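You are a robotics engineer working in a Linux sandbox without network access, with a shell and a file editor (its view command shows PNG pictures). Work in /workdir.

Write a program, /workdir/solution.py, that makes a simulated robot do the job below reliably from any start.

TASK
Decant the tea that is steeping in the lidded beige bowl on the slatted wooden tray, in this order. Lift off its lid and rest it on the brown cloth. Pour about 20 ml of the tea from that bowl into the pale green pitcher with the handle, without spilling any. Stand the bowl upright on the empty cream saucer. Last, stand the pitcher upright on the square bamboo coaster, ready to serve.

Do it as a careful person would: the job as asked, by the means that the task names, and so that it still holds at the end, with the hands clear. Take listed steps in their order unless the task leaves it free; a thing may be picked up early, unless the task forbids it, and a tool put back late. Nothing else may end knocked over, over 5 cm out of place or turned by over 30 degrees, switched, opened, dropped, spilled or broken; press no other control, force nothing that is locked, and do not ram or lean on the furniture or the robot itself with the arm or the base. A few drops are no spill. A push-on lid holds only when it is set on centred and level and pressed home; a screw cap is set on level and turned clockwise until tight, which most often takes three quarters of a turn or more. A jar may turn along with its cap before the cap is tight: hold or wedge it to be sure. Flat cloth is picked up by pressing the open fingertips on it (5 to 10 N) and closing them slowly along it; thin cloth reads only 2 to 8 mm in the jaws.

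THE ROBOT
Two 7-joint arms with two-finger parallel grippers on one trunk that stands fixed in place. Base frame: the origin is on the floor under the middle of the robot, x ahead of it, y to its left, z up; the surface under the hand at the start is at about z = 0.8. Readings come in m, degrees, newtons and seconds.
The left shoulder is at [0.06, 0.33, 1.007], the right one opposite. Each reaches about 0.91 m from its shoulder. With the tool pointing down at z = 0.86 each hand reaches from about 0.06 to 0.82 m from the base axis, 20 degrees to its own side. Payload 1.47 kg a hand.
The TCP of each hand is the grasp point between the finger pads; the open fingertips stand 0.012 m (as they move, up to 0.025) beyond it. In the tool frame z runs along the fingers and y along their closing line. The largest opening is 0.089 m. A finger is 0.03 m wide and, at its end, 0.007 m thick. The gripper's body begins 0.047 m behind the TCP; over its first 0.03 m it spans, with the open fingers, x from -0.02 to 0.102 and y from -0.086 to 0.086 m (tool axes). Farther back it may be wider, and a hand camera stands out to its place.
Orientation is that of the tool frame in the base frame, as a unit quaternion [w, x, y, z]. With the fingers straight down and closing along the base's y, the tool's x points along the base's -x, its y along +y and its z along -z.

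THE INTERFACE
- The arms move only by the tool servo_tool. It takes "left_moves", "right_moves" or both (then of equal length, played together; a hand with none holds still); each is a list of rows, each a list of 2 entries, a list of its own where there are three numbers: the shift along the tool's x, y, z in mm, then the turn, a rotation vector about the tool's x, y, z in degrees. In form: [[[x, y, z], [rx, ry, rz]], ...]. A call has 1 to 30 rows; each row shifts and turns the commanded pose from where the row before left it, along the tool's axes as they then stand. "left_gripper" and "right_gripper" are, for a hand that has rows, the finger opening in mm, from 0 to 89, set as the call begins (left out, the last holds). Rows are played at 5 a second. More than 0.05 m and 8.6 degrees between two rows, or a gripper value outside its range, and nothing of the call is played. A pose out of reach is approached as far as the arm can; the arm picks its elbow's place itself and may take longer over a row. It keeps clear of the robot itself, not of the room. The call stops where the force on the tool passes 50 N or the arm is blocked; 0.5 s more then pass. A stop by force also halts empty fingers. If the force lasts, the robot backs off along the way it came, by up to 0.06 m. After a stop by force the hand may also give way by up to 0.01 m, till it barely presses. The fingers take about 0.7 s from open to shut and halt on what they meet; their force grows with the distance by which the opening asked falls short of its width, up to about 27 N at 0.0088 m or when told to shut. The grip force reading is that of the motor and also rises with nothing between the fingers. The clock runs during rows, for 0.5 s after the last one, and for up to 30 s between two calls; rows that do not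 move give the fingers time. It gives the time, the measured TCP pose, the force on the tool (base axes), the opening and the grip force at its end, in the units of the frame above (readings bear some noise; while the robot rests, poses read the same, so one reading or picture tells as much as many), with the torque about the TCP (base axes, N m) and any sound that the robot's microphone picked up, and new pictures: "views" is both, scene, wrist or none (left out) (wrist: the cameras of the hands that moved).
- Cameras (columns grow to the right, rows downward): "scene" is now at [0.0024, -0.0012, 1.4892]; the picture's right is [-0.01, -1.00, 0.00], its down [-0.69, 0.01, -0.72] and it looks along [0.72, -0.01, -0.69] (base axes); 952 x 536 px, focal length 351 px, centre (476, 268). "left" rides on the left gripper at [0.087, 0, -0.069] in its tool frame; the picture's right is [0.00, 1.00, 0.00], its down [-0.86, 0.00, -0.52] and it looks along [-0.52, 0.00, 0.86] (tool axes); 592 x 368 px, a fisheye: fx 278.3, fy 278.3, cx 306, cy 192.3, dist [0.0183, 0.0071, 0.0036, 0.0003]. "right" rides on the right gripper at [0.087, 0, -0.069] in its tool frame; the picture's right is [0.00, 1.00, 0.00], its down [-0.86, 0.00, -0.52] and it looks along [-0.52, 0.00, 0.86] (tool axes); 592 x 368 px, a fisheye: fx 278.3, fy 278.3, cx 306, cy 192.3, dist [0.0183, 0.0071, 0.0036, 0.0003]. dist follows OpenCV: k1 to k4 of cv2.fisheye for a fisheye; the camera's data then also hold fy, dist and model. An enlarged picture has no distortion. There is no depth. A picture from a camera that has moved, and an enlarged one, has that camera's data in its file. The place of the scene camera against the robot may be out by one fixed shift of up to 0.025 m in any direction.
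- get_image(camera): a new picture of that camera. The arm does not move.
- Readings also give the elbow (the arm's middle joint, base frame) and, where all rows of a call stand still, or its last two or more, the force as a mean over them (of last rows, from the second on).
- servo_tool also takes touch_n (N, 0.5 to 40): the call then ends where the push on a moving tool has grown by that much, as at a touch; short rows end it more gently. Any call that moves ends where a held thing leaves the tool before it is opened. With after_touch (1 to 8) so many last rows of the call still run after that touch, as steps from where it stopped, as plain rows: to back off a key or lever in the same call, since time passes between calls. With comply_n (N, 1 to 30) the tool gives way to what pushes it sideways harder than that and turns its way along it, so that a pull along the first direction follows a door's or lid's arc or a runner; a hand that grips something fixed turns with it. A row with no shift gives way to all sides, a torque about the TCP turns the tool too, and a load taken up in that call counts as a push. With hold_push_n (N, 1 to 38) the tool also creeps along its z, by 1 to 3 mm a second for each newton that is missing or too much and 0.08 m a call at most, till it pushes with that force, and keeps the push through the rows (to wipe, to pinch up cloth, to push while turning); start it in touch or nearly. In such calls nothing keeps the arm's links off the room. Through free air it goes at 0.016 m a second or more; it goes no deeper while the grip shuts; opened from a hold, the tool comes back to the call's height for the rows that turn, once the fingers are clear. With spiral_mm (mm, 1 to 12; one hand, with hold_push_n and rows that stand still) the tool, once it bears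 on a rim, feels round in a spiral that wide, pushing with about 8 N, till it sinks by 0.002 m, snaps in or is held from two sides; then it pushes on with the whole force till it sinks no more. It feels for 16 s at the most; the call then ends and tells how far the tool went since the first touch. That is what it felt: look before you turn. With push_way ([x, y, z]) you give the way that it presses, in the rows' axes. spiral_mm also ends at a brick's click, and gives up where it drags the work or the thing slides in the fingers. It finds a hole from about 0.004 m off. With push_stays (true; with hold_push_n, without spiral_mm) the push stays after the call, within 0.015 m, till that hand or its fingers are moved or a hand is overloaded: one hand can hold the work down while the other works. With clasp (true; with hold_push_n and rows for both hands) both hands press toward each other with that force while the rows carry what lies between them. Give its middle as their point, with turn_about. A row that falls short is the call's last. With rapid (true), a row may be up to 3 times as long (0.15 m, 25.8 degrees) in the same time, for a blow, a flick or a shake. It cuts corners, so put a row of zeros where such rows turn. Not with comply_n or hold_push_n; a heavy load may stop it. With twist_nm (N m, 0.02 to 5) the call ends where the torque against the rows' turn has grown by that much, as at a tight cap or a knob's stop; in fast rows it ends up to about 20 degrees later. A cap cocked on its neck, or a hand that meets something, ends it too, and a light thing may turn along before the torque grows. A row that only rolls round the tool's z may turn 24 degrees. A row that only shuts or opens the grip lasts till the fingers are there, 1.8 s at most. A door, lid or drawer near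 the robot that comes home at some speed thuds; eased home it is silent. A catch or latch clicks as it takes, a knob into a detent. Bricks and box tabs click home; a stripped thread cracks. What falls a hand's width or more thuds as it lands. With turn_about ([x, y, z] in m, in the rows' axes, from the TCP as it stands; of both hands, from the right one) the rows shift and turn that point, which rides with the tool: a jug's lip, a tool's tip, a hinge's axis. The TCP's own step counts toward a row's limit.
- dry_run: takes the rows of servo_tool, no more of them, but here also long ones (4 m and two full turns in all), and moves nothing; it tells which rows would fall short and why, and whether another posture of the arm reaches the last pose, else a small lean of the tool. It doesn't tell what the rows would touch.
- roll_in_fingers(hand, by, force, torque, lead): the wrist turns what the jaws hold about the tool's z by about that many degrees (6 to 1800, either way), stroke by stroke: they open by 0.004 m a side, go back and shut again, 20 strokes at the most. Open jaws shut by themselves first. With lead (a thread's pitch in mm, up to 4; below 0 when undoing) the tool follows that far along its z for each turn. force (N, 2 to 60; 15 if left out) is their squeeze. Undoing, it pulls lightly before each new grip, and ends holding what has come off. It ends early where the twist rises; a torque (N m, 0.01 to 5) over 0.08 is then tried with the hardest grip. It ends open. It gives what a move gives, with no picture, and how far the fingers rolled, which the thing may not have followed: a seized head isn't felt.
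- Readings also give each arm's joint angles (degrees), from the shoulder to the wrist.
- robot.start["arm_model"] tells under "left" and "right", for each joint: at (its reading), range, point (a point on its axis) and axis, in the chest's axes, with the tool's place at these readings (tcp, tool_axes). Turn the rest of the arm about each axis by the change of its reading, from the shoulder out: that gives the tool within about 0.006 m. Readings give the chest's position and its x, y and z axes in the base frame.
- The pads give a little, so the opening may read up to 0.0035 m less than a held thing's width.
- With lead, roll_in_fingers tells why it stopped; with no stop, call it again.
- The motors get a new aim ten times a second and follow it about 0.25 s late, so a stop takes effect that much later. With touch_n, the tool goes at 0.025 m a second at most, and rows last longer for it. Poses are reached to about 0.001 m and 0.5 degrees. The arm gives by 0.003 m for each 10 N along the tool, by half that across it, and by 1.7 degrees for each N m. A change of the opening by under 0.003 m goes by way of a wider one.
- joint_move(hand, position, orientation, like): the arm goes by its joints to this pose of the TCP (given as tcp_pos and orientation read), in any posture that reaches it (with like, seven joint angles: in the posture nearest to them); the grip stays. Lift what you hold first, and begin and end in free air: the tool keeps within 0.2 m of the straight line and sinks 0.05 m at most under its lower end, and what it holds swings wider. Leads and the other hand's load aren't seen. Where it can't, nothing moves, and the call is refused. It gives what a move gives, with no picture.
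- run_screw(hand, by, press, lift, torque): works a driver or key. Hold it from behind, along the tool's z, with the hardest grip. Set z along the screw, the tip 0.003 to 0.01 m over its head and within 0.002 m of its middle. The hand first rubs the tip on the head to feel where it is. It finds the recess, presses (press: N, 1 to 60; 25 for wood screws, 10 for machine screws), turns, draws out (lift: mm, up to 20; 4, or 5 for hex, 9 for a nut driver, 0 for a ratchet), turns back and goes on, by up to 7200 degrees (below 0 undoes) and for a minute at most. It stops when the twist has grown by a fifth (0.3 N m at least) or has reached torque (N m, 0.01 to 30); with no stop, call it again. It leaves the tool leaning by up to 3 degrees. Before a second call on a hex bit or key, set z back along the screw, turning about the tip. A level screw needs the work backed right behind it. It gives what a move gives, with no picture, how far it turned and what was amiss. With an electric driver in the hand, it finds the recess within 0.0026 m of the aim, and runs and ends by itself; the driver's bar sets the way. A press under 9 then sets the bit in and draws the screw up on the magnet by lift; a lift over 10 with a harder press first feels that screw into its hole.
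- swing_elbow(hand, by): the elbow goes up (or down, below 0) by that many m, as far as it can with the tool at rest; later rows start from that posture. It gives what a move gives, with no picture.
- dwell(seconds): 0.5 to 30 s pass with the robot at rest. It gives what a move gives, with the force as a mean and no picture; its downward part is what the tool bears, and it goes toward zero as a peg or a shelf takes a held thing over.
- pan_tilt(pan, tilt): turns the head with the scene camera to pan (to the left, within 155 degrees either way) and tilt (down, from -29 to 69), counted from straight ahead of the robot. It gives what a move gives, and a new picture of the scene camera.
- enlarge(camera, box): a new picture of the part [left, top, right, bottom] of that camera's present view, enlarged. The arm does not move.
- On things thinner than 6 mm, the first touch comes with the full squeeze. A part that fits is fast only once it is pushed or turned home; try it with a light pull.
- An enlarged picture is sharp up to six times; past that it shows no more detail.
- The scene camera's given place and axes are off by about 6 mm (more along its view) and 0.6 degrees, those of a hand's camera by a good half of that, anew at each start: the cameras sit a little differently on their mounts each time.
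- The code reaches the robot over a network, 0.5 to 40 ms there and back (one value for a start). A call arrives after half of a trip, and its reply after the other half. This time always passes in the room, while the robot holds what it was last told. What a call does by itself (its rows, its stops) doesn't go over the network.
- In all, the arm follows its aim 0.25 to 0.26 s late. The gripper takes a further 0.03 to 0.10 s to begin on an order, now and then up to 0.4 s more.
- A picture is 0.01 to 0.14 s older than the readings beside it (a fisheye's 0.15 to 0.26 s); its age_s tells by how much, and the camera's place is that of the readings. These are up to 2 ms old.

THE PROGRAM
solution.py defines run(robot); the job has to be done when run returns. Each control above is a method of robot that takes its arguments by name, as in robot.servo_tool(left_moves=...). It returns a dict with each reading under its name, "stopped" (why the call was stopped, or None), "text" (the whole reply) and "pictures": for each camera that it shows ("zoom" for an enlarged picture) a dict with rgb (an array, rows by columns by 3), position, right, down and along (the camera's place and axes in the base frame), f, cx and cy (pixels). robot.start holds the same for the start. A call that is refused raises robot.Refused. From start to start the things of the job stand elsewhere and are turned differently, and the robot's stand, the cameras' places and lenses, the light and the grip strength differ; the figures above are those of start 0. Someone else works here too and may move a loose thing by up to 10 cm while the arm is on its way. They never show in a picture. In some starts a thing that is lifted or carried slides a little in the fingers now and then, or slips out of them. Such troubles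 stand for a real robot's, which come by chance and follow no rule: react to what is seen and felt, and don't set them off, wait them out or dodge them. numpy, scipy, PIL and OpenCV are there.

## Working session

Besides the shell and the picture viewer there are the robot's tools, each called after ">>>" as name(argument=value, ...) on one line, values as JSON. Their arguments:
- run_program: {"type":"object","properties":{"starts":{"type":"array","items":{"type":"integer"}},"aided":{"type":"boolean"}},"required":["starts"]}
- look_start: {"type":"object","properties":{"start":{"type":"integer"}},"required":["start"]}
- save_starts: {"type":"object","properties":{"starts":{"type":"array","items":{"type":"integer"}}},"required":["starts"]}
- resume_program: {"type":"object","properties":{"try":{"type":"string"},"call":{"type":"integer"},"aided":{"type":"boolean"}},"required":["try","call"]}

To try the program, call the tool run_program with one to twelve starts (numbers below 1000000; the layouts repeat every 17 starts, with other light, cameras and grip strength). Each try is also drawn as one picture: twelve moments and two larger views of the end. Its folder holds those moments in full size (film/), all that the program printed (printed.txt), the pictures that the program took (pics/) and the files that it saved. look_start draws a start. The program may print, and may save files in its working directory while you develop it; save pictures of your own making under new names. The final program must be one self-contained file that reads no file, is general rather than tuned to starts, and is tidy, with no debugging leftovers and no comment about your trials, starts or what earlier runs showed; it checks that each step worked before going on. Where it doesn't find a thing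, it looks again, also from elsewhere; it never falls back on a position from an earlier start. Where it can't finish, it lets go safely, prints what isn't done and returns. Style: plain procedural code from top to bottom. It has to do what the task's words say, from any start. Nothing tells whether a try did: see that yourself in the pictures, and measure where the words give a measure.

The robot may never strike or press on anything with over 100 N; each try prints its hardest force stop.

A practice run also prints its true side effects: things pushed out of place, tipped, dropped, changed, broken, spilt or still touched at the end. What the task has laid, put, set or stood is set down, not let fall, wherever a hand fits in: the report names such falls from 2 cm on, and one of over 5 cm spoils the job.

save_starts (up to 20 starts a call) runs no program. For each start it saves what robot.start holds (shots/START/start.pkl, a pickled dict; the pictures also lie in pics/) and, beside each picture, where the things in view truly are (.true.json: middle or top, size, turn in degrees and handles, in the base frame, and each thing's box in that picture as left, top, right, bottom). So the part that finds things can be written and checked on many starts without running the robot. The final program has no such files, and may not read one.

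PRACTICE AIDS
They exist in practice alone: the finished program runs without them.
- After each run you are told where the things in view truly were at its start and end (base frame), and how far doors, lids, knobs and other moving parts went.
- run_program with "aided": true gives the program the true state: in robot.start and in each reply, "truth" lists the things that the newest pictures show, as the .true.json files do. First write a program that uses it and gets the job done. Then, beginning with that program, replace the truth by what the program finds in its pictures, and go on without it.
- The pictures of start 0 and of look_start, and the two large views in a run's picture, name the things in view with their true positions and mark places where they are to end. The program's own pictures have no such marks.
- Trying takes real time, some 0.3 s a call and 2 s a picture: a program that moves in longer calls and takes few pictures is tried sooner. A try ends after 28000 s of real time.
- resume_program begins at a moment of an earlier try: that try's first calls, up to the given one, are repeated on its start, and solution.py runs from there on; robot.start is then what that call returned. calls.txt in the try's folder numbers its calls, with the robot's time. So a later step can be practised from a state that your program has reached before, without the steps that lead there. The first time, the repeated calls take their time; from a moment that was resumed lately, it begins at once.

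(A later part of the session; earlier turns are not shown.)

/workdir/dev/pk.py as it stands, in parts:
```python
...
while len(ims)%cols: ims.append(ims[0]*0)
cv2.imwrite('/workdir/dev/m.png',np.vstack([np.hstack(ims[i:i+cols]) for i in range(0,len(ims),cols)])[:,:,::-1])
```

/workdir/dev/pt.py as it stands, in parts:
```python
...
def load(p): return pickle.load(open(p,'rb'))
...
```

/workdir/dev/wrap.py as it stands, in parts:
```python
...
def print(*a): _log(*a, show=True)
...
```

View /workdir/runs/017_start34/film.png

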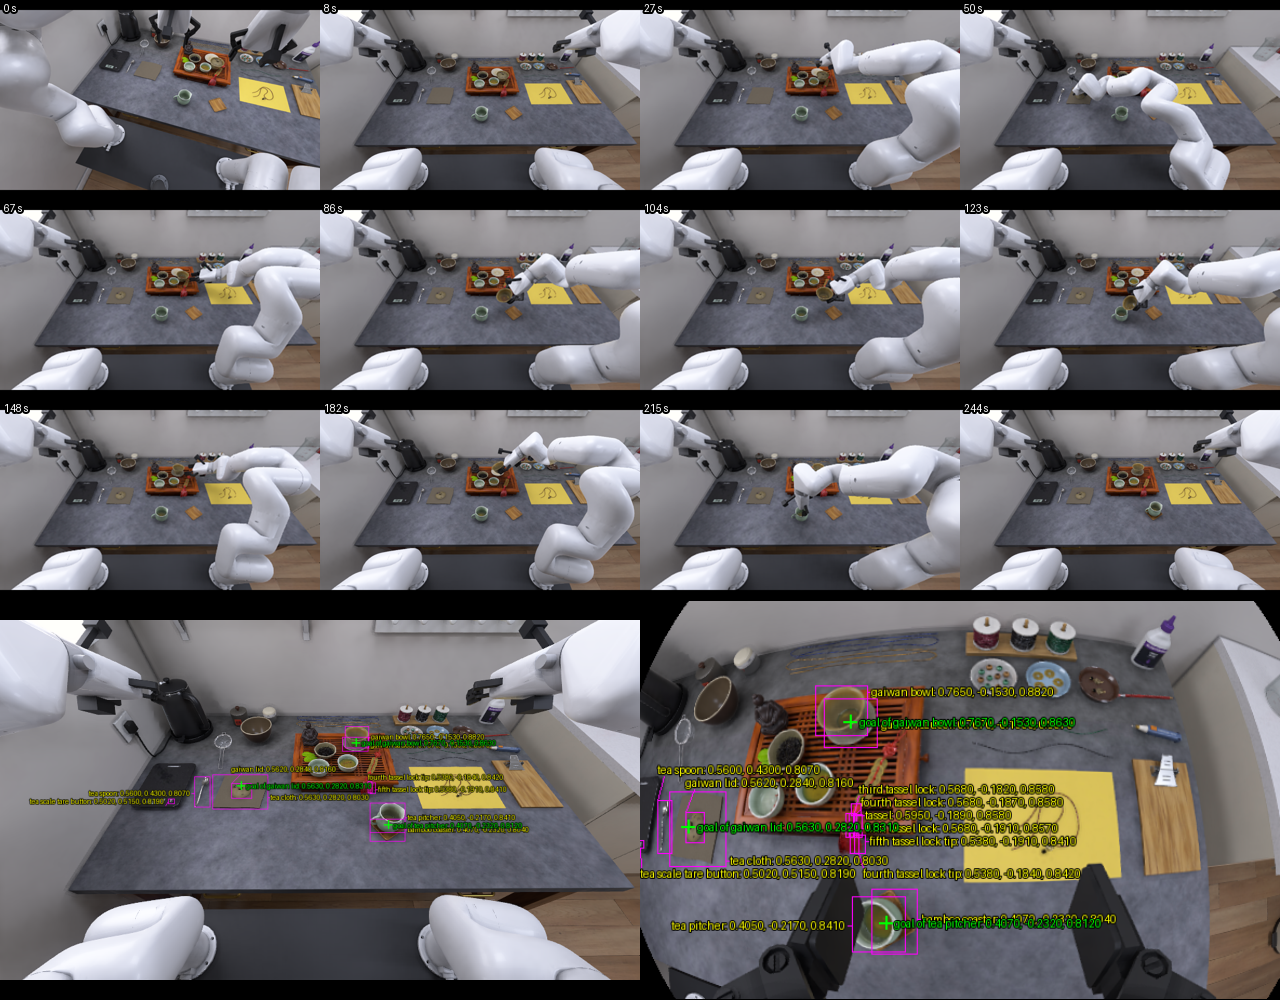

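```bash
cd /workdir; cat > dev/pv.py <<'E'
# montage of logged pictures: pv.py cols width files...
import sys,pickle,cv2,numpy as np
cols,w=int(sys.argv[1]),int(sys.argv[2]); ims=[]
for f in sys.argv[3:]:
    z=pickle.load(open(f,'rb')); im=cv2.imdecode(z['rgb'],1)[...,::-1].copy()
    im=cv2.resize(im,(w,int(im.shape[0]*w/im.shape[1])),interpolation=cv2.INTER_AREA)
    cv2.putText(im,f.split('_start')[-1][:-4],(4,14),0,0.45,(0,255,255),1); ims.append(im)
h=max(i.shape[0] for i in ims); ims=[np.pad(i,((0,h-i.shape[0]),(0,0),(0,0))) for i in ims]
while len(ims)%cols: ims.append(ims[0]*0)
cv2.imwrite('/workdir/dev/m.png',np.vstack([np.hstack(ims[i:i+cols]) for i in range(0,len(ims),cols)]))
E
python3 dev/pv.py 3 500 runs/017_start34/{14,20,26,29,11,30}_*.pkl; python3 - <<'E'
import pickle
z=pickle.load(open('/workdir/runs/017_start34/26_pour_tea.pkl','rb'))
print(z['truth']); print(z['read'].keys())
E
grep -E "tea |tilt 5|Poured" runs/017_start35/log.txt; ls dev; cat dev/pt.py
```

```text
{'gaiwan lid': {'name': 'gaiwan lid', 'centre': [0.562, 0.284, 0.816], 'size': [0.074, 0.074, 0.023], 'yaw': -52.0, 'tilt': 0, 'foot_top_z': [0.805, 0.828], 'handles': [[0.562, 0.284, 0.824]]}, 'tea cloth': {'name': 'tea cloth', 'centre': [0.563, 0.282, 0.803], 'corners': [[0.642, 0.363, 0.803], [0.485, 0.371, 0.804], [0.479, 0.204, 0.803], [0.637, 0.196, 0.803]], 'top_z': 0.806}, 'gaiwan bowl': {'name': 'gaiwan bowl', 'centre': [0.416, -0.143, 0.968], 'size': [0.092, 0.092, 0.057], 'yaw': -52.0, 'tilt': 1, 'foot_top_z': [0.938, 0.997]}, 'tea pitcher': {'name': 'tea pitcher', 'centre': [0.37, -0.004, 0.837], 'size': [0.109, 0.08, 0.074], 'yaw': 112.0, 'tilt': 0, 'foot_top_z': [0.8, 0.874]}, 'gaiwan saucer': {'name': 'gaiwan saucer', 'centre': [0.756, -0.153, 0.857], 'size': [0.103, 0.103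, 0.014], 'yaw': -90.0, 'tilt': 0, 'foot_top_z': [0.85, 0.864]}, 'bamboo coaster': {'name': 'bamboo coaster', 'centre': [0.407, -0.232, 0.804], 'size': [0.085, 0.085, 0.008], 'yaw': 33.0, 'tilt': 0, 'foot_top_z': [0.8, 0.808]}}
dict_keys(['stopped', 'clock', 'left_tcp_pos', 'left_orientation', 'left_force', 'left_mean force', 'left_ft_torque', 'left_width', 'left_gripper_force', 'left_joint angles', 'left_elbow', 'right_tcp_pos', 'right_orientation', 'right_force', 'right_mean force', 'right_ft_torque', 'right_width', 'right_gripper_force', 'right_joint angles', 'right_elbow', "right joints allow a turn about the tool's z of", 'chest position', 'chest axes', 'head pan, tilt'])
81.4 pour_tea r [444.3, -45.6, 967.5] [7.0, 6.0, 4.0, 127.0, 70.0, 76.0, -132.0] [-1.0, 0.3, -1.2] 0.0743 21.7  
82.7 pour_tea r [444.6, -45.8, 967.4] [7.0, 6.0, 4.0, 127.0, 70.0, 76.0, -132.0] [0.4, -0.2, -2.0] 0.0743 21.3  
82.7    tea 37.75
97.0    follow True [-21.1, -0.5, 24.9] tilt 51.1 side -0.1 err [-0.5, -0.2, -0.8]
103.0 pour_tea r [438.7, -43.0, 968.0] [6.0, 6.0, 5.0, 128.0, 70.0, 76.0, -132.0] [0.7, 0.0, -0.8] 0.0741 21.2  
104.3 pour_tea r [438.7, -42.9, 968.0] [6.0, 6.0, 5.0, 128.0, 70.0, 76.0, -132.0] [0.5, -0.5, -0.7] 0.0741 20.7  
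104.3    tea 24.5
115.4    follow True [-21.1, -0.6, 24.9] tilt 53.5 side 0.0 err [-0.5, -0.7, -0.6]
119.3    follow True [-21.1, -0.8, 25.0] tilt 56.3 side 0.3 err [-1.0, -0.3, -1.1]
125.2 pour_tea r [440.2, -41.2, 967.0] [4.0, 6.0, 7.0, 128.0, 70.0, 76.0, -132.0] [0.7, -0.5, -0.6] 0.0741 21.5  
126.5 pour_tea r [440.1, -41.2, 966.9] [5.0, 6.0, 7.0, 128.0, 70.0, 76.0, -132.0] [-0.6, 0.2, -1.4] 0.0741 21.1  
126.5    tea 15.25
126.5 Poured 22 ml.
aided1.py
aided2.py
build.sh
cal0.npy
clear.py
col.py
gate.py
geo.py
iksim.py
kin.py
lay.py
lib0.py
lib1.py
m.png
m2.png
mock.py
mock_all.txt
mock_m.txt
mont.py
pk.py
prog.py
pt.py
pv.py
reach.py
sheet0.png
sheet12.png
sheet6.png
t1.py
t2.py
t3.py
t4.py
t5.py
t6.py
t7.py
table.py
vol.py
wrap.py
import sys,glob,json,pickle,time
import numpy as np
SRC=''.join(open('/workdir/src/%s.py'%n).read() for n in ['a_head','b_geom','c_pics'])
exec(SRC.replace("    if scores.max() < least_score:","    DBG.update(s=scores.max(),scores=scores,grid=grid,best=best)\n    if scores.max() < least_score:")); DBG={}
np.set_printoptions(precision=1,suppress=True,linewidth=200)
TN={'bowl':'gaiwan bowl','saucer':'gaiwan saucer','pitcher':'tea pitcher','coaster':'bamboo coaster','cloth':'tea cloth','lid':'gaiwan lid'}
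BASE={'bowl':TRAY,'saucer':TRAY,'cup':TRAY}
def zof(n): return BASE.get(n,COUNTER)+THINGS[n][3]
def true(T,n):
    t=T[TN[n]]; c=np.array(t['centre'])
    if n=='pitcher': c=c-0.0135*way(t['yaw'])
    return c
def load(p): return pickle.load(open(p,'rb'))
def second(r=0.03):
    s=DBG['scores']*(np.linalg.norm((DBG['grid']-DBG['best'])[...,:2],axis=-1)>r); DBG['p2']=DBG['grid'][np.unravel_index(s.argmax(),s.shape)]; return s.max()
def tpose(raw,h=None):
    h=h or raw['cam']; rd=raw.get('read',raw); q=rd[h+'_orientation']; return np.array(rd[h+'_tcp_pos']),Rotation.from_quat([q[1],q[2],q[3],q[0]]).as_matrix()
```

View /workdir/dev/m.png

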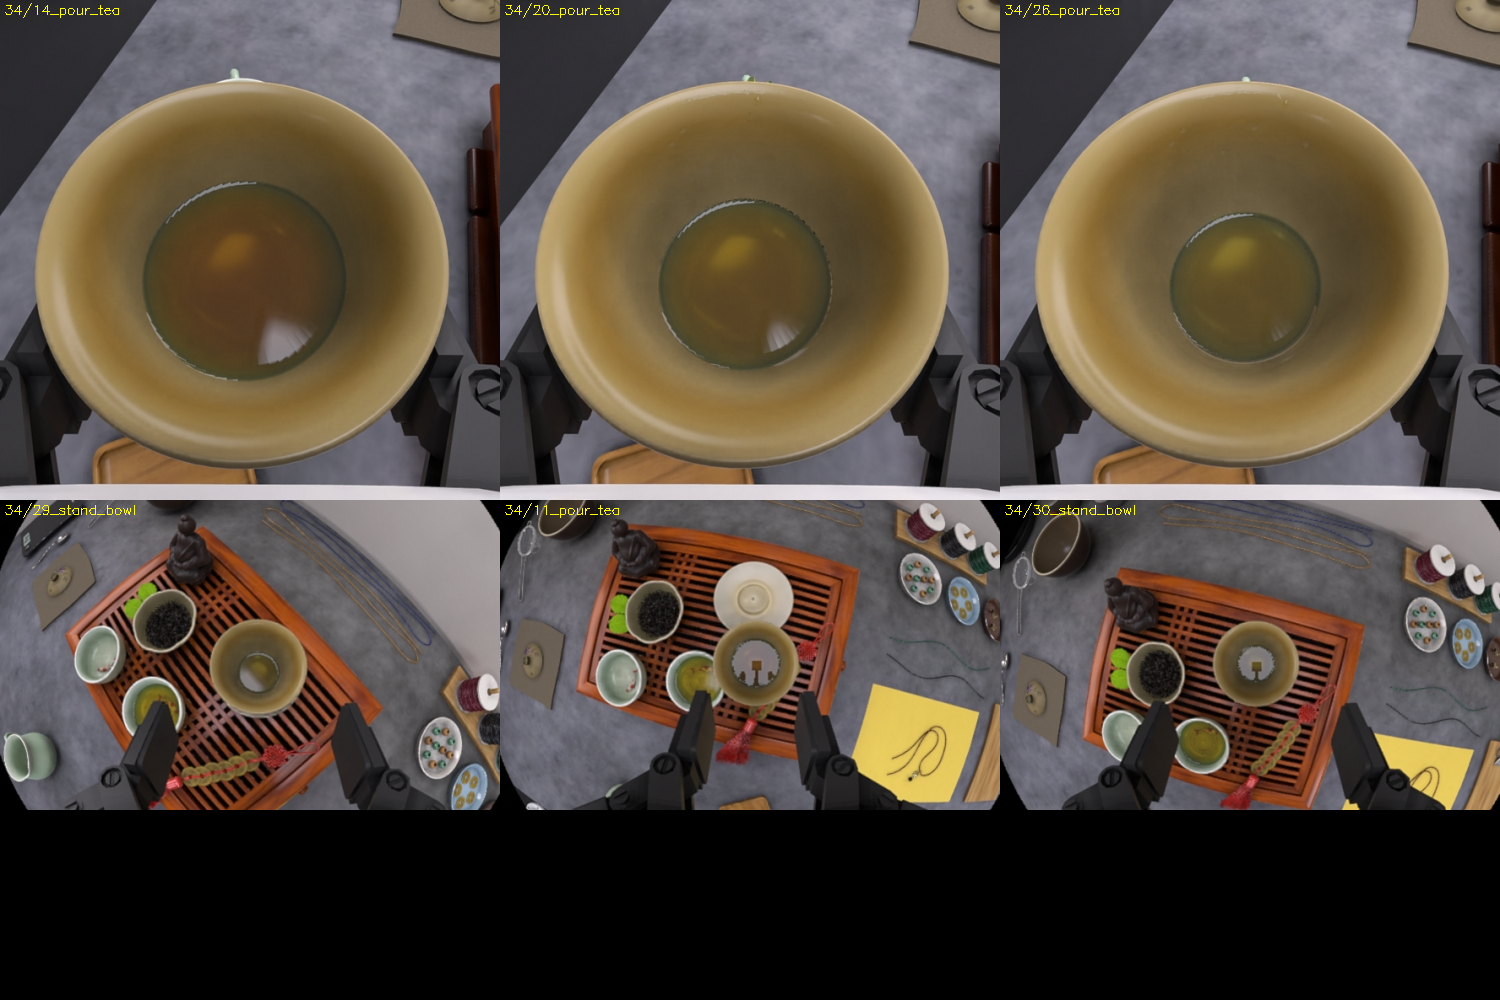

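```bash
cd /workdir; cat dev/vol.py; echo ------; cat dev/table.py; echo -----; cat dev/aided2.py | head -150; ls runs
```

```text
import numpy as np
outer=np.array([(46,55.3),(43.5,53),(41.3,50.5),(39.5,47.5),(38,44),(36.8,40),(35.6,35),(34.5,30),(33.2,25),(31.3,20),(28.3,15),(24,10),(18,6)])
for name,inner in [('a',[(0,6),(12,6.5),(17,8),(22,11),(26,15),(29,20),(30.1,23.3),(32.1,30),(33.2,35),(34.4,40),(35.6,44),(37,48),(39,51.5),(41.5,54.5),(44.5,56.3)]),
                   ('b',[(0,4),(12,4.5),(17,6.5),(22,10),(26,14.5),(29,20),(30.1,23.3),(32.1,30),(33.2,35),(34.4,40),(35.6,44),(37,48),(39,51.5),(41.5,54.5),(44.5,56.3)])]:
    inner=np.array(inner)
    h=np.arange(inner[0,1],56.3,0.05); r=np.interp(h,inner[:,1],inner[:,0])
    print(name,'V0',[round(np.sum(np.pi*r[h<H]**2)*.05/1000,1) for H in (22,23.3,24)])
    for lip in (0,0.5,1,2,3):
      out=[]
      for th in (35,39,42,45,49,52,54,57,60,65):
        t=np.radians(th)
        low=-r*np.sin(t)+h*np.cos(t)
        i=np.argmin(low[h<45]) 
        # sill: highest point of the lower wall between the pool and the lip
        k=h>30; lvl=low[k].max()+lip
        x0=np.clip((h*np.cos(t)-lvl)/np.sin(t)/np.maximum(r,1e-6),-1,1)
        A=r**2*(np.arccos(x0)-x0*np.sqrt(1-x0**2))
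        out.append((th,round(A.sum()*.05/1000,1)))
      print(lip,' '.join('%d:%.1f'%o for o in out))
------
import json,pickle,glob,sys
for s in sorted(int(p.split('/')[1]) for p in glob.glob('shots/*')):
    T={}
    for c in ['scene','left','right']:
        for t in json.load(open(f'shots/{s}/pics/000_{c}.true.json'))['things']:
            T[t['name']]=t
    st=pickle.load(open(f'shots/{s}/start.pkl','rb'))
    print('---',s,st['left_tcp_pos'],st['right_tcp_pos'],st['head pan, tilt'],st['chest position'],st['chest axes'][0], st['pictures']['scene']['f'])
    for n,t in T.items():
        if 'tassel' in n and n!='third tassel lock tip': continue
        print('   ',n,t['centre'],t.get('size'),t.get('yaw'),t.get('foot_top_z'),t.get('handles',''))
-----
import numpy as np, cv2, pickle
from scipy.spatial.transform import Rotation as Rot, Slerp
UP=np.array([0,0,1.])
import builtins
def print(*a):
    with open('log.txt','a') as f: builtins.print(*a,file=f)
    if any('MOVED' in str(x) or 'SLID' in str(x) or ('STOP' in str(x)) for x in a) and not any('as was asked' in str(x) for x in a): builtins.print(S['r']['clock'],*a)
SH={'left':np.array([.06,.33]),'right':np.array([.06,-.33])}
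def tool(yaw,pitch):
    a,p=np.radians(yaw),np.radians(pitch)
    z=np.array([np.cos(a)*np.cos(p),np.sin(a)*np.cos(p),-np.sin(p)])
    x=np.array([np.cos(a)*np.sin(p),np.sin(a)*np.sin(p),np.cos(p)])
    return np.column_stack([x,np.cross(z,x),z])
def way(y): return tool(y,0)[:,2]
def bearing(h,p): d=np.array(p[:2])-SH[h]; return np.degrees(np.arctan2(d[1],d[0]))
def dist(h,p): return np.linalg.norm(np.array(p[:2])-SH[h])
S={'T':{},'n':0,'held':None}; CMD={}
NAMES=['gaiwan lid','tea cloth','gaiwan bowl','tea pitcher','gaiwan saucer','bamboo coaster']
def pose(h):
    q=S['r'][h+'_orientation']; return np.array(S['r'][h+'_tcp_pos']),Rot.from_quat([q[1],q[2],q[3],q[0]]).as_matrix()
def note(r):
    if 'clock' in r: S['r']=r
    for t in r.get('truth',[]):
        n=t['name']
        if n not in NAMES: continue
        o=S['T'].get(n); S['T'][n]=t
        if S['held'] and S['held'][1]==n:
            p,R=pose(S['held'][0]); q=np.round(R.T@(t['centre']-p)*1000); print('      held',n,q,t['tilt'],t['yaw'])
            if S.get('q',(None,))[0]==n and np.linalg.norm(q-S['q'][1])>2.5: print('   SLID',n,S['q'][1],q,t['tilt'])
            S['q']=(n,q)
        elif o and np.linalg.norm(np.subtract(o['centre'],t['centre']))>0.0025: print('   !!! MOVED',n,o['centre'],t['centre'],o.get('yaw'),t.get('yaw'),t.get('tilt'))
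    return r
def T(n): return np.array(S['T'][n]['centre'])
def play(robot,h,poses,grip=None,tag='',**kw):
    rows=[]; p0,R0=CMD[h]
    for p,R in poses:
        rows.append([(R0.T@(p-p0)*1000).tolist(),np.degrees(Rot.from_matrix(R0.T@R).as_rotvec()).tolist()]); p0,R0=p,R
    CMD[h]=(p0,R0)
    for i in range(0,len(rows),30):
        a={h+'_moves':rows[i:i+30]}
        if grip is not None: a[h+'_gripper']=grip
        r=robot.servo_tool(**a,**kw); S['r']=r
        p1,R1=pose(h)
        print('%.1f'%r['clock'],tag,h[0],np.round(p0,3),'err',np.round((p1-p0)*1000,1),round(np.degrees(Rot.from_matrix(R1.T@R0).magnitude()),1),np.round(r[h+'_joint angles']).astype(int).tolist(),r.get(h+'_mean force',r[h+'_force']),r[h+'_width'],r[h+'_gripper_force'],[ (k,r[k]) for k in r if 'sound' in k or 'hear' in k] or '')
        note(r)
        if r['stopped']: print('   STOP',r['stopped'][:110]); CMD[h]=pose(h); break
    return r
def move(robot,h,p,R,speed=0.15,spin=35,rest=0,ease=True,**kw):
    p0,R0=CMD[h]; p=np.array(p,float); rv=Rot.from_matrix(R0.T@R).as_rotvec()
    n=int(np.ceil(5*max(np.linalg.norm(p-p0)/speed,np.degrees(np.linalg.norm(rv))/spin,0.2)))
    w=np.r_[.33,.67,np.ones(n-1),.67,.33] if ease and n>2 else np.ones(n)
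    s=np.r_[np.cumsum(w)/w.sum(),np.ones(rest)]
    return play(robot,h,[(p0+k*(p-p0),R0@Rot.from_rotvec(k*rv).as_matrix()) for k in s],**kw)
def proj(pic,P):
    d=np.array(P)-pic['position']; x,y,z=d@pic['right'],d@pic['down'],d@pic['along']
    if pic.get('model')=='fisheye':
        r=np.hypot(x,y); t=np.arctan2(r,z); k=pic['dist']; td=t*(1+k[0]*t**2+k[1]*t**4+k[2]*t**6+k[3]*t**8)
        return pic['cx']+pic['f']*td*x/r,pic['cy']+pic['fy']*td*y/r
    return pic['cx']+pic['f']*x/z,pic['cy']+pic['f']*y/z
def snap(robot,cam,name,box=None):
    if box is None: z=note(robot.get_image(camera=cam))['pictures'][cam]
    else: z=note(robot.enlarge(camera=cam,box=box))['pictures']['zoom']
    z=dict(z,cam=cam,read={k:v for k,v in S['r'].items() if k not in('pictures','text','truth')},truth=dict(S['T']))
    S['n']+=1; pickle.dump(z,open('%02d_%s.pkl'%(S['n'],name),'wb')); return z
def zoom(robot,cam,pic,P,half,name):
    u,v=proj(pic,P); w=half*pic['f']/np.linalg.norm(np.array(P)-pic['position']); H,W=pic['rgb'].shape[:2]
    return snap(robot,cam,name,[int(max(0,u-w)),int(max(0,v-w)),int(min(W,u+w)),int(min(H,v+w))])
def park_pose(h): return np.array([0.47,0.36 if h=='left' else -0.40,1.22]),tool(0,45)
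def look(robot,h,P,yaw,pitch,d,name,lead=0.0,**kw):
    R=tool(yaw,pitch); cam=R@[0.087,0,-0.069]; al=R@[-0.52,0,0.856]
    move(robot,h,P-d*al-cam-lead*way(yaw),R,rest=1,tag=name,**kw); return snap(robot,h,name)
def paxis():
    t=S['T']['tea pitcher']; return np.r_[(np.array(t['centre'])-0.013*way(t['yaw']))[:2],0.874],t['yaw']
def run(robot):
    note(robot.start)
    for h in ('right','left'):
        p,R=park_pose(h); x,y,z,w=Rot.from_matrix(R).as_quat()
        r=note(robot.joint_move(hand=h,position=p.tolist(),orientation=[w,x,y,z],like=[0,-30,0,110,0,20,0])); CMD[h]=(p,R)
        print(r['clock'],h,r[h+'_joint angles'],np.round((pose(h)[0]-p)*1000,1),r['stopped'])
    r=note(robot.pan_tilt(pan=0,tilt=52))
    snap(robot,'scene','scene')
    for h in ('right','left'):
        snap(robot,h,'park_'+h)
    B=np.r_[T('gaiwan bowl')[:2],0.9055]; b=bearing('right',B)
    for k,(dy,pt,d) in enumerate([(75,25,0.21),(35,85,0.21),(-25,40,0.21)]):
        B=np.r_[T('gaiwan bowl')[:2],0.9055]
        look(robot,'right',B,b+dy,pt,d,'cal%d'%k,speed=0.25,spin=40)
    # lid
    h=min(SH,key=lambda h:max(dist(h,T('gaiwan bowl')),dist(h,T('tea cloth'))))
    if h=='left': move(robot,'right',*park_pose('right'),speed=0.25)
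    for i in range(3):
        K=T('gaiwan lid')+[0,0,0.012]; yaw=bearing(h,K); R=tool(yaw,55)
        move(robot,h,K+[0,0,0.075]-0.01*way(yaw),R,rest=1,tag='overlid'); snap(robot,h,'overlid')
        if np.linalg.norm(T('gaiwan lid')+[0,0,0.012]-K)>0.003: continue
        G=K+[0,0,0.021]+0.002*way(yaw)
        move(robot,h,G,R,speed=0.05,grip=42,rest=1,tag='atlid',touch_n=4); snap(robot,h,'atlid')
        if np.linalg.norm(T('gaiwan lid')+[0,0,0.012]-K)<0.003: break
        move(robot,h,K+[0,0,0.075],R,grip=89)
    S['held']=(h,'gaiwan lid')
    move(robot,h,G,R,grip=0,rest=3,tag='shut')
    r=move(robot,h,G+[0,0,0.04],R,speed=0.05,rest=1,tag='lift'); snap(robot,h,'lidheld')
    if r['stopped']: return
    C=T('tea cloth'); yaw=bearing(h,C); R=tool(yaw,55); C=C-way(yaw)*np.clip(dist(h,C)-0.78,0,0.03)
    r=move(robot,h,np.r_[C[:2],0.98]-0.09*way(yaw),R,rest=1,tag='overcloth'); snap(robot,h,'overcloth')
    if r['stopped']: snap(robot,'scene','lost'); return
    C=T('tea cloth'); C=C-way(yaw)*np.clip(dist(h,C)-0.78,0,0.03)
    r=move(robot,h,np.r_[C[:2],0.862],R,speed=0.1,rest=1,tag='atcloth'); snap(robot,h,'atcloth')
    if r['stopped']: snap(robot,'scene','lost'); return
    move(robot,h,np.r_[C[:2],0.835],R,speed=0.012,ease=False,touch_n=2,tag='down')
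    S['held']=None
    move(robot,h,*CMD[h],grip=45,rest=2,tag='open')
    move(robot,h,CMD[h][0]+[0,0,0.12]-0.02*way(yaw),R,rest=1,tag='up'); snap(robot,h,'liddone')
    move(robot,h,*park_pose(h),grip=89,speed=0.2,tag='park') if h=='left' else move(robot,h,[0.55,-0.05,1.05],tool(40,55),grip=89,speed=0.2)
    # bowl
    h='right'
    for i in range(3):
        B=np.r_[T('gaiwan bowl')[:2],0.9055]
        look(robot,h,B,55,50,0.23,'overbowl')
        yaw=84; R=tool(yaw,22); G=np.r_[T('gaiwan bowl')[:2],0.884]-0.0145*way(yaw)
        move(robot,h,G-0.09*R[:,2]+[0,0,0.05],R,tag='above')
        move(robot,h,G-0.06*R[:,2],R,rest=1,tag='before'); snap(robot,h,'beforebowl')
        if np.linalg.norm(T('gaiwan bowl')[:2]-B[:2])>0.003: move(robot,h,G-0.09*R[:,2]+[0,0,0.08],R); continue
        r=move(robot,h,G,R,speed=0.025,ease=False,rest=2,touch_n=3,tag='atbowl'); pic=snap(robot,h,'atbowl')
        if np.linalg.norm(T('gaiwan bowl')[:2]-B[:2])<0.003 and not r['stopped']: break
        move(robot,h,G-0.09*R[:,2],R); move(robot,h,G-0.09*R[:,2]+[0,0,0.08],R)
    S['held']=(h,'gaiwan bowl')
    move(robot,h,G,R,grip=74,rest=2,tag='shut')
    move(robot,h,G,R,grip=66,rest=2,tag='shut')
    r=move(robot,h,G+[0,0,0.075],R,speed=0.05,rest=1,tag='lift'); snap(robot,h,'bowlheld'); snap(robot,h,'bowlheldz',[166,100,446,368])
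    if r['stopped']: snap(robot,'scene','lost'); return
    t0=S['T']['gaiwan bowl']['tilt']; p,Rm=pose(h)
    Rb=Rot.from_rotvec(Rm[:,1]*-np.radians(t0)).as_matrix(); axis=Rm.T@Rb@UP
    rim=Rm.T@(T('gaiwan bowl')-p)+0.0275*axis; fwd=np.cross(axis,[0,1,0]); lip=rim+0.046*fwd
    print('axis',axis,'rim',rim,'lip',lip)
    def at(P,yaw,tilt,pt): R=tool(yaw,22-t0+tilt); return P-R@pt,R
    for i in range(3):
        P,_=paxis(); yaw=bearing(h,P)+60
        if i==0: r=move(robot,h,*at(P-0.085*way(yaw)+[0,0,0.12],yaw,0,lip),speed=0.12,tag='topit')
        if r['stopped']: snap(robot,'scene','lost'); return
        r=move(robot,h,*at(P-0.085*way(yaw)+[0,0,0.075],yaw,27,lip),speed=0.12,spin=20,rest=1,tag='nearpit'); snap(robot,h,'nearpit')
        if r['stopped']: snap(robot,'scene','lost'); return
        if np.linalg.norm(paxis()[0]-P)<0.003: break
    L=P-0.008*way(yaw)
    r=move(robot,h,*at(L+[0,0,0.045],yaw,32,lip),speed=0.08,spin=20,rest=2,tag='ready'); snap(robot,h,'ready')
    if r['stopped']: return
    if np.linalg.norm(paxis()[0]-P)>0.003:
        P,_=paxis(); L=P-0.008*way(yaw); move(robot,h,*at(L+[0,0,0.045],yaw,32,lip),speed=0.08,rest=2)
    hgt=lambda t: np.interp(t,[32,45,53],[0.045,0.028,0.022])
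    seq=lambda ts:[at(L+[0,0,hgt(t)],yaw,t,lip) for t in ts]
    play(robot,h,seq(np.r_[np.linspace(32,40,5),np.linspace(41,48,8)]),tag='pour'); snap(robot,h,'pour0')
002_start0
003_start0
004_start0
005_start0
006_start0
007_start0
008_start0
009_start5
010_start18
010_start23
010_start26
010_start33
011_start0
012_start0
013_start0
014_start0
015_start0
017_start34
017_start35
```

```bash
cd /workdir; for r in 005 006 007 008 011 012 013 014 015; do echo == $r; ls runs/${r}_start0 | tr '\n' ' ' | cut -c1-400; echo; cat runs/${r}_start0/printed.txt | tail -12 | cut -c1-220; done; sed -n 150,200p dev/aided2.py
```

```text
== 005
calls.txt film film.png held0.pkl held0.png held1.pkl held1.png pics printed.txt solution.py tilt30.pkl tilt30.png tilt50.pkl tilt50.png tilt60.pkl tilt60.png 

left to [0.45 0.12 0.98] err [ 1.8 -0.9 -0.8] 0.36 [21.1, 10.9, -27.9, 137.1, 87.2, 97.9, -147.3] [-0.2, -0.3, 0.2] 0.0888
hold {'left_tcp_pos': [0.4518, 0.1192, 0.9792], 'left_orientation': [-0.5, -0.498, 0.501, -0.5], 'left_force': [0.1, 0.2, 0.1], 'left_mean force': [0.22, 0.09, 0.07], 'left_ft_torque': [0.0, 0.0, 0.0], 'left_width': 0.08
left to [0.45 0.12 1.1 ] err [-0.4  0.6  0.8] 0.3 [21.4, -7.9, -26.5, 136.0, 84.4, 91.3, -128.9] [0.8, 0.4, -0.2] 0.0888
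right to [ 0.45 -0.15  0.98] err [ 0.  -0.3  0.8] 0.28 [8.4, -7.0, -10.1, 137.1, 64.5, 71.6, -126.2] [0.1, -0.5, -0.3] 0.0601
   gaiwan bowl {'centre': [0.602, -0.155, 0.88], 'size': [0.092, 0.092, 0.057], 'yaw': -153.0, 'tilt': 57, 'foot_top_z': [0.813, 0.947]}
hold {'right_tcp_pos': [0.45, -0.1503, 0.9808], 'right_orientation': [-0.355, 0.613, 0.611, 0.355], 'right_force': [-0.2, 0.4, 0.5], 'right_mean force': [-0.1, 0.09, -0.15], 'right_ft_torque': [-0.01, -0.01, 0.05], 'righ
right to [ 0.45 -0.15  0.98] err [ 0.1 -0.5  0.1] 0.24 [10.0, -12.0, -2.8, 134.8, 46.1, 61.0, -107.8] [-0.8, -0.1, 0.1] 0.0601
   gaiwan bowl {'centre': [0.602, -0.155, 0.88], 'size': [0.092, 0.092, 0.057], 'yaw': -153.0, 'tilt': 57, 'foot_top_z': [0.813, 0.947]}
hold {'right_tcp_pos': [0.45, -0.1506, 0.9799], 'right_orientation': [-0.242, 0.663, 0.666, 0.241], 'right_force': [0.9, -0.6, -0.2], 'right_mean force': [-0.12, -0.04, 0.15], 'right_ft_torque': [0.02, -0.01, -0.01], 'ri
right to [ 0.45 -0.15  0.98] err [-0.1  0.6 -0.6] 0.26 [10.1, -12.9, 1.6, 133.4, 35.5, 58.1, -97.1] [-0.8, 0.4, 1.0] 0.0601
   gaiwan bowl {'centre': [0.602, -0.155, 0.88], 'size': [0.092, 0.092, 0.057], 'yaw': -153.0, 'tilt': 57, 'foot_top_z': [0.813, 0.947]}
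hold {'right_tcp_pos': [0.4499, -0.1495, 0.9794], 'right_orientation': [-0.18, 0.683, 0.683, 0.185], 'right_force': [-1.1, -1.1, -0.2], 'right_mean force': [0.23, 0.06, -0.16], 'right_ft_torque': [0.0, -0.02, -0.03], 'ri
== 006
calls.txt film film.png pics printed.txt solution.py 

     gaiwan bowl [0.675, -0.167, 0.878] -90.0 0
r [ 0.6735 -0.1829  0.8816] err [ 1.3 -9.   2.5] 1.33  [-1.73, -10.43, 3.93] 0.0808 0.1
     gaiwan bowl [0.675, -0.165, 0.878] -90.0 0
r [ 0.6735 -0.1829  0.8816] err [ 1.7 -9.   2.5] 1.29  [-1.44, -10.16, 4.58] 0.0766 0.6
     gaiwan bowl [0.677, -0.164, 0.878] -91.0 1
r [ 0.6735 -0.1829  0.8816] err [ 1.5 -8.7  2.5] 1.3  [0.09, -10.01, 4.27] 0.0724 1.1
     gaiwan bowl [0.678, -0.161, 0.879] -87.0 4
r [ 0.6735 -0.1829  0.8816] err [ 1.6 -8.7  2.3] 1.38  [-1.06, -9.46, 4.31] 0.0676 7.0
     gaiwan bowl [0.678, -0.158, 0.881] -86.0 9
stopped stopped in row 5 (right hand): the held thing left the tool; the commanded pose is now the measured one
r [ 0.6735 -0.1829  0.9016] err [  0.   -6.7 -11.8] 0.5 [-1.3, 48.8, -11.9, 87.5, 88.8, 94.5, -136.4] [0.4, -1.4, 0.9] 0.0645 0.3
     gaiwan bowl [0.677, -0.157, 0.883] -90.0 22
== 007
body.pkl body.png calls.txt film film.png pics printed.txt solution.py 

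20 -0.165 [0.5903, -0.166, 0.8987] [-0.1, 0.5, 0.4] [0.0, -0.04, -0.03]
r [ 0.59  -0.165  0.91 ] err [ 0.3  0.3 -0.2] 0.29  [0.2, 0.4, -0.4] 0.0 22.1
r [ 0.59  -0.2    0.905] err [-0.1  0.8  0. ] 0.37  [0.6, 0.6, -0.1] 0.0 21.7
stopped stopped in row 10 (right hand): the force on the tool changed by as much as was asked; the commanded pose now lies on the row's line, as far along as the tool got
r [ 0.59 -0.2   0.86] err [ 0.2  1.  24.7] 0.37  [-0.1, 0.7, 1.9] 0.0 22.4
20 -0.2 [0.5902, -0.199, 0.8847] [-0.1, 0.7, 1.9] [-0.04, 0.02, 0.0]
r [ 0.59 -0.2   0.91] err [-0.6  0.2 -0.3] 0.47  [-0.3, 0.3, 0.0] 0.0 22.0
r [ 0.59  -0.285  0.905] err [-0.3 -0.1  0.1] 0.21  [0.5, 0.5, -0.5] 0.0 21.8
stopped stopped in row 10 (right hand): the force on the tool changed by as much as was asked; the commanded pose now lies on the row's line, as far along as the tool got
r [ 0.59  -0.285  0.86 ] err [ 0.2  0.1 21.7] 0.22  [-0.2, 0.1, 0.6] 0.0 21.0
45 -0.285 [0.5902, -0.2849, 0.8817] [-0.2, 0.1, 0.6] [0.02, 0.0, -0.03]
r [ 0.59  -0.285  0.91 ] err [ 0.4 -0.6 -1.3] 0.21  [-0.3, 0.1, 0.3] 0.0 22.4
== 008
calls.txt film film.png pics printed.txt solution.py tilt40.pkl tilt40.png tilt55.pkl tilt55.png tilt65.pkl tilt65.png tilt70.pkl tilt70.png 

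r [ 0.6735 -0.191   0.9635] err [-0.   0.7 -0.4] 0.24 [4.9, 38.2, -18.1, 86.0, 78.6, 90.9, -125.0] [-0.11, -0.15, -1.56] 0.0764 25.6
     in tool [ 1.  -0.1 14.8] tilt 4 yaw -90.0 [0.674, -0.176, 0.959]
r [ 0.45 -0.15  0.98] err [-0.7  1.9  0.1] 0.33 [11.8, -4.3, -16.7, 139.4, 72.9, 76.8, -133.9] [-0.4, 0.1, -1.2] 0.0764 25.2
     in tool [ 1.   0.1 14.7] tilt 4 yaw -90.0 [0.45, -0.134, 0.976]
r [ 0.45 -0.15  0.98] err [-0.5  0.8 -0.3] 0.22 [13.6, -11.7, -9.9, 137.9, 56.4, 62.4, -116.0] [-0.02, -0.22, -1.38] 0.0764 25.4
     in tool [ 1.2  0.  14.9] tilt 24 yaw -89.0 [0.45, -0.137, 0.971]
r [ 0.45 -0.15  0.98] err [-0.3  2.  -0.2] 0.36 [13.8, -13.7, -3.4, 135.4, 40.6, 57.0, -100.0] [0.08, 0.1, -1.33] 0.0764 25.0
     in tool [ 0.7  0.9 14.9] tilt 39 yaw -89.0 [0.451, -0.139, 0.968]
r [ 0.45 -0.15  0.98] err [-0.5  1.6 -0.1] 0.32 [13.3, -13.5, 1.0, 133.0, 29.2, 56.5, -89.3] [0.21, -0.03, -1.23] 0.0764 24.8
     in tool [ 1.3  0.2 14.8] tilt 49 yaw -88.0 [0.45, -0.141, 0.967]
r [ 0.45 -0.15  0.98] err [-0.4  1.2 -0.1] 0.11 [13.0, -12.8, 3.1, 131.2, 23.4, 57.5, -83.9] [-0.08, 0.15, -1.46] 0.0764 25.4
     in tool [ 0.7  0.2 15. ] tilt 54 yaw -88.0 [0.45, -0.143, 0.966]
== 011
01_s.pkl 02_beforebowl.pkl 03_atbowl.pkl 04_shut.pkl 05_bowlheld.pkl 06_tilt.pkl 07_pushed.pkl calls.txt film film.png log.txt pics printed.txt solution.py 

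73.5 push r [ 0.67  -0.188  0.876] err [0.3 0.1 1. ] 0.1 [-12, 34, 10, 104, 77, 58, -131] [-0.25, 0.05, 0.56] 0.0731 24.6 
      held gaiwan bowl [ 6. -1. 11.] 0 -90.0
74.9 push r [ 0.67  -0.188  0.876] err [ 0.2 -0.1  1.6] 0.1 [-12, 34, 10, 104, 77, 58, -131] [-0.62, -0.25, 2.13] 0.0729 23.5 
      held gaiwan bowl [ 6.  0. 12.] 0 -90.0
76.7 push r [ 0.67  -0.188  0.874] err [-0.3 -0.3  0.4] 0.1 [-12, 34, 10, 104, 77, 58, -131] [-0.06, -0.28, -0.77] 0.0705 26.1 
      held gaiwan bowl [10.  0. 11.] 0 -90.0
   SLID gaiwan bowl [ 6.  0. 12.] [10.  0. 11.] 0
78.0 push r [ 0.67  -0.188  0.874] err [-0.1 -0.2  0.7] 0.2 [-12, 34, 10, 104, 78, 58, -131] [-0.16, 0.14, -1.44] 0.0705 26.0 
      held gaiwan bowl [10.  0. 12.] 0 -90.0
79.4 push r [ 0.67  -0.188  0.872] err [ 0.  -0.2  1.7] 0.1 [-12, 34, 11, 104, 78, 58, -131] [-0.04, -0.06, -0.25] 0.0705 26.0 
      held gaiwan bowl [10. -0. 12.] 0 -90.0
      held gaiwan bowl [10. -0. 12.] 0 -90.0
== 012
01_s.pkl 02_beforebowl.pkl 03_atbowl.pkl 04_bowlheld.pkl 05_bowlheldz.pkl 06_near.pkl 07_nearz.pkl 08_ready.pkl 09_pour.pkl 10_poured.pkl 11_pouredz.pkl 12_nearsaucer.pkl 13_atsaucer_s.pkl 14_down_z.pkl 15_open_z.pkl 16_bowldone.pkl calls.txt film film.png log.txt pics printed.txt solution.py 

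91.1 oversaucer r [ 0.75  -0.165  0.943] err [ 0.1 -0.4  0.2] 0.1 [-8, 36, 11, 90, 78, 51, -117] [0.2, -0.1, -0.8] 0.0738 24.9 
      held gaiwan bowl [ 5.  0. 14.] 0 -98.0
93.4 atsaucer r [ 0.75  -0.165  0.893] err [-0.7 -0.9 -0.3] 0.1 [-8, 41, 12, 90, 80, 50, -123] [0.1, 0.6, -1.0] 0.0738 24.5 
      held gaiwan bowl [ 5.  0. 13.] 0 -98.0
      held gaiwan bowl [ 5.  0. 13.] 0 -98.0
96.2 down r [ 0.75  -0.165  0.875] err [ 0.3 -0.3  8.2] 0.1 [-8, 42, 12, 89, 81, 50, -124] [0.4, 0.3, -0.8] 0.0738 24.8 
      held gaiwan bowl [ 5.  0. 14.] 0 -98.0
   STOP stopped in row 11 (right hand): the force on the tool changed by as much as was asked; the commanded pose now 
      held gaiwan bowl [ 5.  0. 14.] 0 -98.0
97.8 open r [ 0.751 -0.165  0.883] err [-0.1  0.1  0. ] 0.2 [-8, 42, 12, 89, 81, 50, -124] [-0.04, 0.17, -0.19] 0.0854 0.1 
100.8 back r [ 0.723 -0.223  0.912] err [-0.3 -0.1  1.2] 0.0 [-14, 35, 10, 97, 79, 56, -124] [0.4, 0.0, 0.7] 0.0854 0.0 
{'name': 'gaiwan bowl', 'centre': [0.757, -0.152, 0.882], 'size': [0.092, 0.092, 0.057], 'yaw': -98.0, 'tilt': 0, 'foot_top_z': [0.854, 0.911]} {'name': 'gaiwan saucer', 'centre': [0.756, -0.153, 0.857], 'size': [0.103, 
== 013
01_ready.pkl 02_pour.pkl 03_poured.pkl 04_pouredz.pkl calls.txt film film.png log.txt pics printed.txt solution.py 

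69.2 ready r [ 0.378 -0.18   0.928] err [0.  0.  0.1] 0.4 [-19, -36, 29, 158, 61, 56, -101] [0.08, -0.04, -1.3] 0.0742 24.8 
75.8 pour r [ 0.396 -0.13   0.96 ] err [-0.5 -0.7  0.4] 0.2 [-76, -35, 104, 104, 6, 96, -49] [-0.24, -0.1, -1.21] 0.0742 24.0 
78.1 pour r [ 0.396 -0.13   0.96 ] err [-0.5 -0.8  0.4] 0.2 [-76, -35, 104, 104, 6, 96, -49] [0.07, 0.02, -1.16] 0.0742 24.4 
82.1 back r [ 0.378 -0.18   0.928] err [0.2 0.  0.5] 0.3 [-15, -35, 25, 158, 59, 53, -99] [0.16, 0.21, -0.81] 0.0742 24.4 
86.0 poured r [ 0.354 -0.246  0.968] err [-0.1 -0.4  0.9] 0.3 [-19, -34, -8, 165, 65, 76, -129] [0.0, 0.04, -1.1] 0.0742 24.0 
== 014
01_ready.pkl 02_pour.pkl 03_poured.pkl 04_pouredz.pkl calls.txt film film.png log.txt pics printed.txt solution.py 

69.2 ready r [ 0.378 -0.18   0.928] err [-0.3  0.  -0.1] 0.2 [-19, -36, 29, 158, 61, 56, -101] [0.01, 0.2, -1.27] 0.0741 24.9 
75.8 pour r [ 0.381 -0.172  0.93 ] err [ 0.1 -0.7 -0.1] 0.3 [-28, -35, 46, 146, 38, 60, -76] [0.06, -0.02, -1.03] 0.0741 24.2 
76.7 pour r [ 0.381 -0.172  0.93 ] err [ 0.1 -0.7 -0.1] 0.3 [-28, -35, 46, 146, 38, 60, -76] [0.15, 0.05, -1.07] 0.0741 24.8 
79.3 back r [ 0.378 -0.18   0.928] err [ 0.2 -0.6  0.3] 0.5 [-18, -36, 28, 158, 60, 55, -100] [-0.01, -0.08, -1.3] 0.0741 24.8 
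83.2 poured r [ 0.354 -0.246  0.968] err [ 0.7 -0.5 -0.4] 0.6 [-24, -33, -3, 164, 66, 78, -130] [-0.17, -0.21, -1.23] 0.0741 24.6 
== 015
01_ready.pkl 02_pour.pkl 03_poured.pkl 04_pouredz.pkl calls.txt film film.png log.txt pics printed.txt solution.py 

69.2 ready r [ 0.378 -0.18   0.928] err [-0.4 -0.7  0.2] 0.3 [-19, -36, 29, 158, 61, 56, -101] [-0.02, 0.2, -1.27] 0.0741 24.9 
74.4 pour r [ 0.38  -0.176  0.926] err [-0.2 -0.6  0. ] 0.5 [-23, -35, 39, 152, 46, 56, -85] [0.04, -0.02, -1.17] 0.0741 24.3 
76.9 back r [ 0.378 -0.18   0.928] err [-0.1 -0.4  0.3] 0.5 [-19, -36, 29, 158, 61, 56, -100] [-0.06, 0.27, -1.06] 0.0741 24.5 
80.9 poured r [ 0.354 -0.246  0.968] err [ 0.  -0.5  0. ] 0.5 [-24, -33, -3, 164, 66, 78, -130] [0.32, 0.22, -1.17] 0.0741 24.6 
    play(robot,h,seq(np.r_[np.linspace(32,40,5),np.linspace(41,48,8)]),tag='pour'); snap(robot,h,'pour0')
    play(robot,h,seq(np.r_[np.linspace(48.5,52.5,6),[52.5]*12]),tag='pour'); snap(robot,h,'pour')
    play(robot,h,seq(np.r_[np.linspace(52,32,8),[32]*4]),tag='back')
    r=move(robot,h,*at(P-0.075*way(yaw)+[0,0,0.12],yaw,0,lip),speed=0.08,spin=20,rest=3,tag='poured'); snap(robot,h,'poured'); snap(robot,h,'pouredz',[166,100,446,368])
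    foot=rim-0.0555*axis
    for i in range(3):
        D=np.r_[T('gaiwan saucer')[:2],0.854]; yaw=bearing(h,D)+50
        if i==0: r=move(robot,h,*at(D-0.12*way(yaw)+[0,0,0.085],yaw,0,foot),speed=0.12,tag='tosaucer')
        if r['stopped']: snap(robot,'scene','lost'); return
        r=move(robot,h,*at(D-0.14*way(yaw)+[0,0,0.085],yaw,30,foot),speed=0.12,spin=25,rest=1,tag='nearsaucer'); snap(robot,h,'nearsaucer')
        if r['stopped']: snap(robot,'scene','lost'); return
        if np.linalg.norm(T('gaiwan saucer')[:2]-D[:2])<0.003: break
    move(robot,h,*at(D+[0,0,0.06],yaw,0,foot),speed=0.1,spin=25,tag='oversaucer')
    move(robot,h,*at(D+[0,0,0.015],yaw,0,foot),speed=0.06,rest=1,tag='atsaucer'); snap(robot,h,'atsaucer'); pic=snap(robot,'scene','atsaucer_s')
    move(robot,h,*at(D-[0,0,0.008],yaw,0,foot),speed=0.01,ease=False,touch_n=2,tag='down')
    S['held']=None
    p,R=CMD[h]
    move(robot,h,p,R,grip=89,rest=3,tag='open')
    move(robot,h,p-0.07*R[:,2],R,speed=0.05,rest=1,tag='back'); snap(robot,h,'bowldone')
    print(S['T']['gaiwan bowl'],S['T']['gaiwan saucer'])
    move(robot,h,p-0.09*R[:,2]+[0,0,0.1],R,tag='up')
    look(robot,h,np.r_[T('gaiwan bowl')[:2],0.9095],yaw-10,35,0.25,'bowlcheck')
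    # pitcher
    for i in range(3):
        P,hy=paxis(); b=bearing(h,P); yaw=b+((hy-b+60)%180-60)
        R=tool(yaw,90)
        move(robot,h,P+[0,0,0.12]+0.02*way(yaw),tool(yaw,80),rest=1,tag='overpit'); pic=snap(robot,h,'overpit'); zoom(robot,h,pic,P-[0,0,0.04],0.07,'overpitz')
        if np.linalg.norm(paxis()[0]-P)>0.003: continue
        move(robot,h,P+[0,0,0.03],R,speed=0.1,rest=1,tag='beforepit'); snap(robot,h,'beforepit')
        if np.linalg.norm(paxis()[0]-P)>0.003: continue
        G=P-[0,0,0.014]
        move(robot,h,G,R,speed=0.025,ease=False,touch_n=3,rest=1,tag='atpit'); snap(robot,h,'atpit')
        if np.linalg.norm(paxis()[0]-P)<0.003: break
        move(robot,h,P+[0,0,0.1],R)
    S['held']=(h,'tea pitcher')
    move(robot,h,G,R,grip=60,rest=3,tag='shut')
    r=move(robot,h,G+[0,0,0.04],R,speed=0.05,rest=1,tag='lift'); snap(robot,h,'pitheld')
    if r['stopped']: snap(robot,'scene','lost'); return
    for i in range(3):
        C=T('bamboo coaster'); y2=bearing(h,C)+np.clip(yaw-b,0,90); R=tool(y2,90)
        r=move(robot,h,np.r_[C[:2],0.93]-0.085*way(y2)*(dist(h,C-0.085*np.r_[way(y2)])>0.2),R,speed=0.12,rest=1,tag='nearcoaster'); snap(robot,h,'nearcoaster')
        if r['stopped']: snap(robot,'scene','lost'); return
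        r=move(robot,h,np.r_[C[:2],0.90],R,speed=0.12,rest=1,tag='overcoaster'); snap(robot,h,'overcoaster')
        if r['stopped']: snap(robot,'scene','lost'); return
        if np.linalg.norm(T('bamboo coaster')-C)<0.003: break
    move(robot,h,np.r_[C[:2],0.878],R,speed=0.05,tag='atcoaster')
    move(robot,h,np.r_[C[:2],0.855],R,speed=0.01,ease=False,touch_n=2,tag='down')
    S['held']=None
    p,R=CMD[h]
    move(robot,h,p,R,grip=89,rest=3,tag='open')
    move(robot,h,p+[0,0,0.1],R,speed=0.08,rest=1,tag='up'); snap(robot,h,'pitdone')
```

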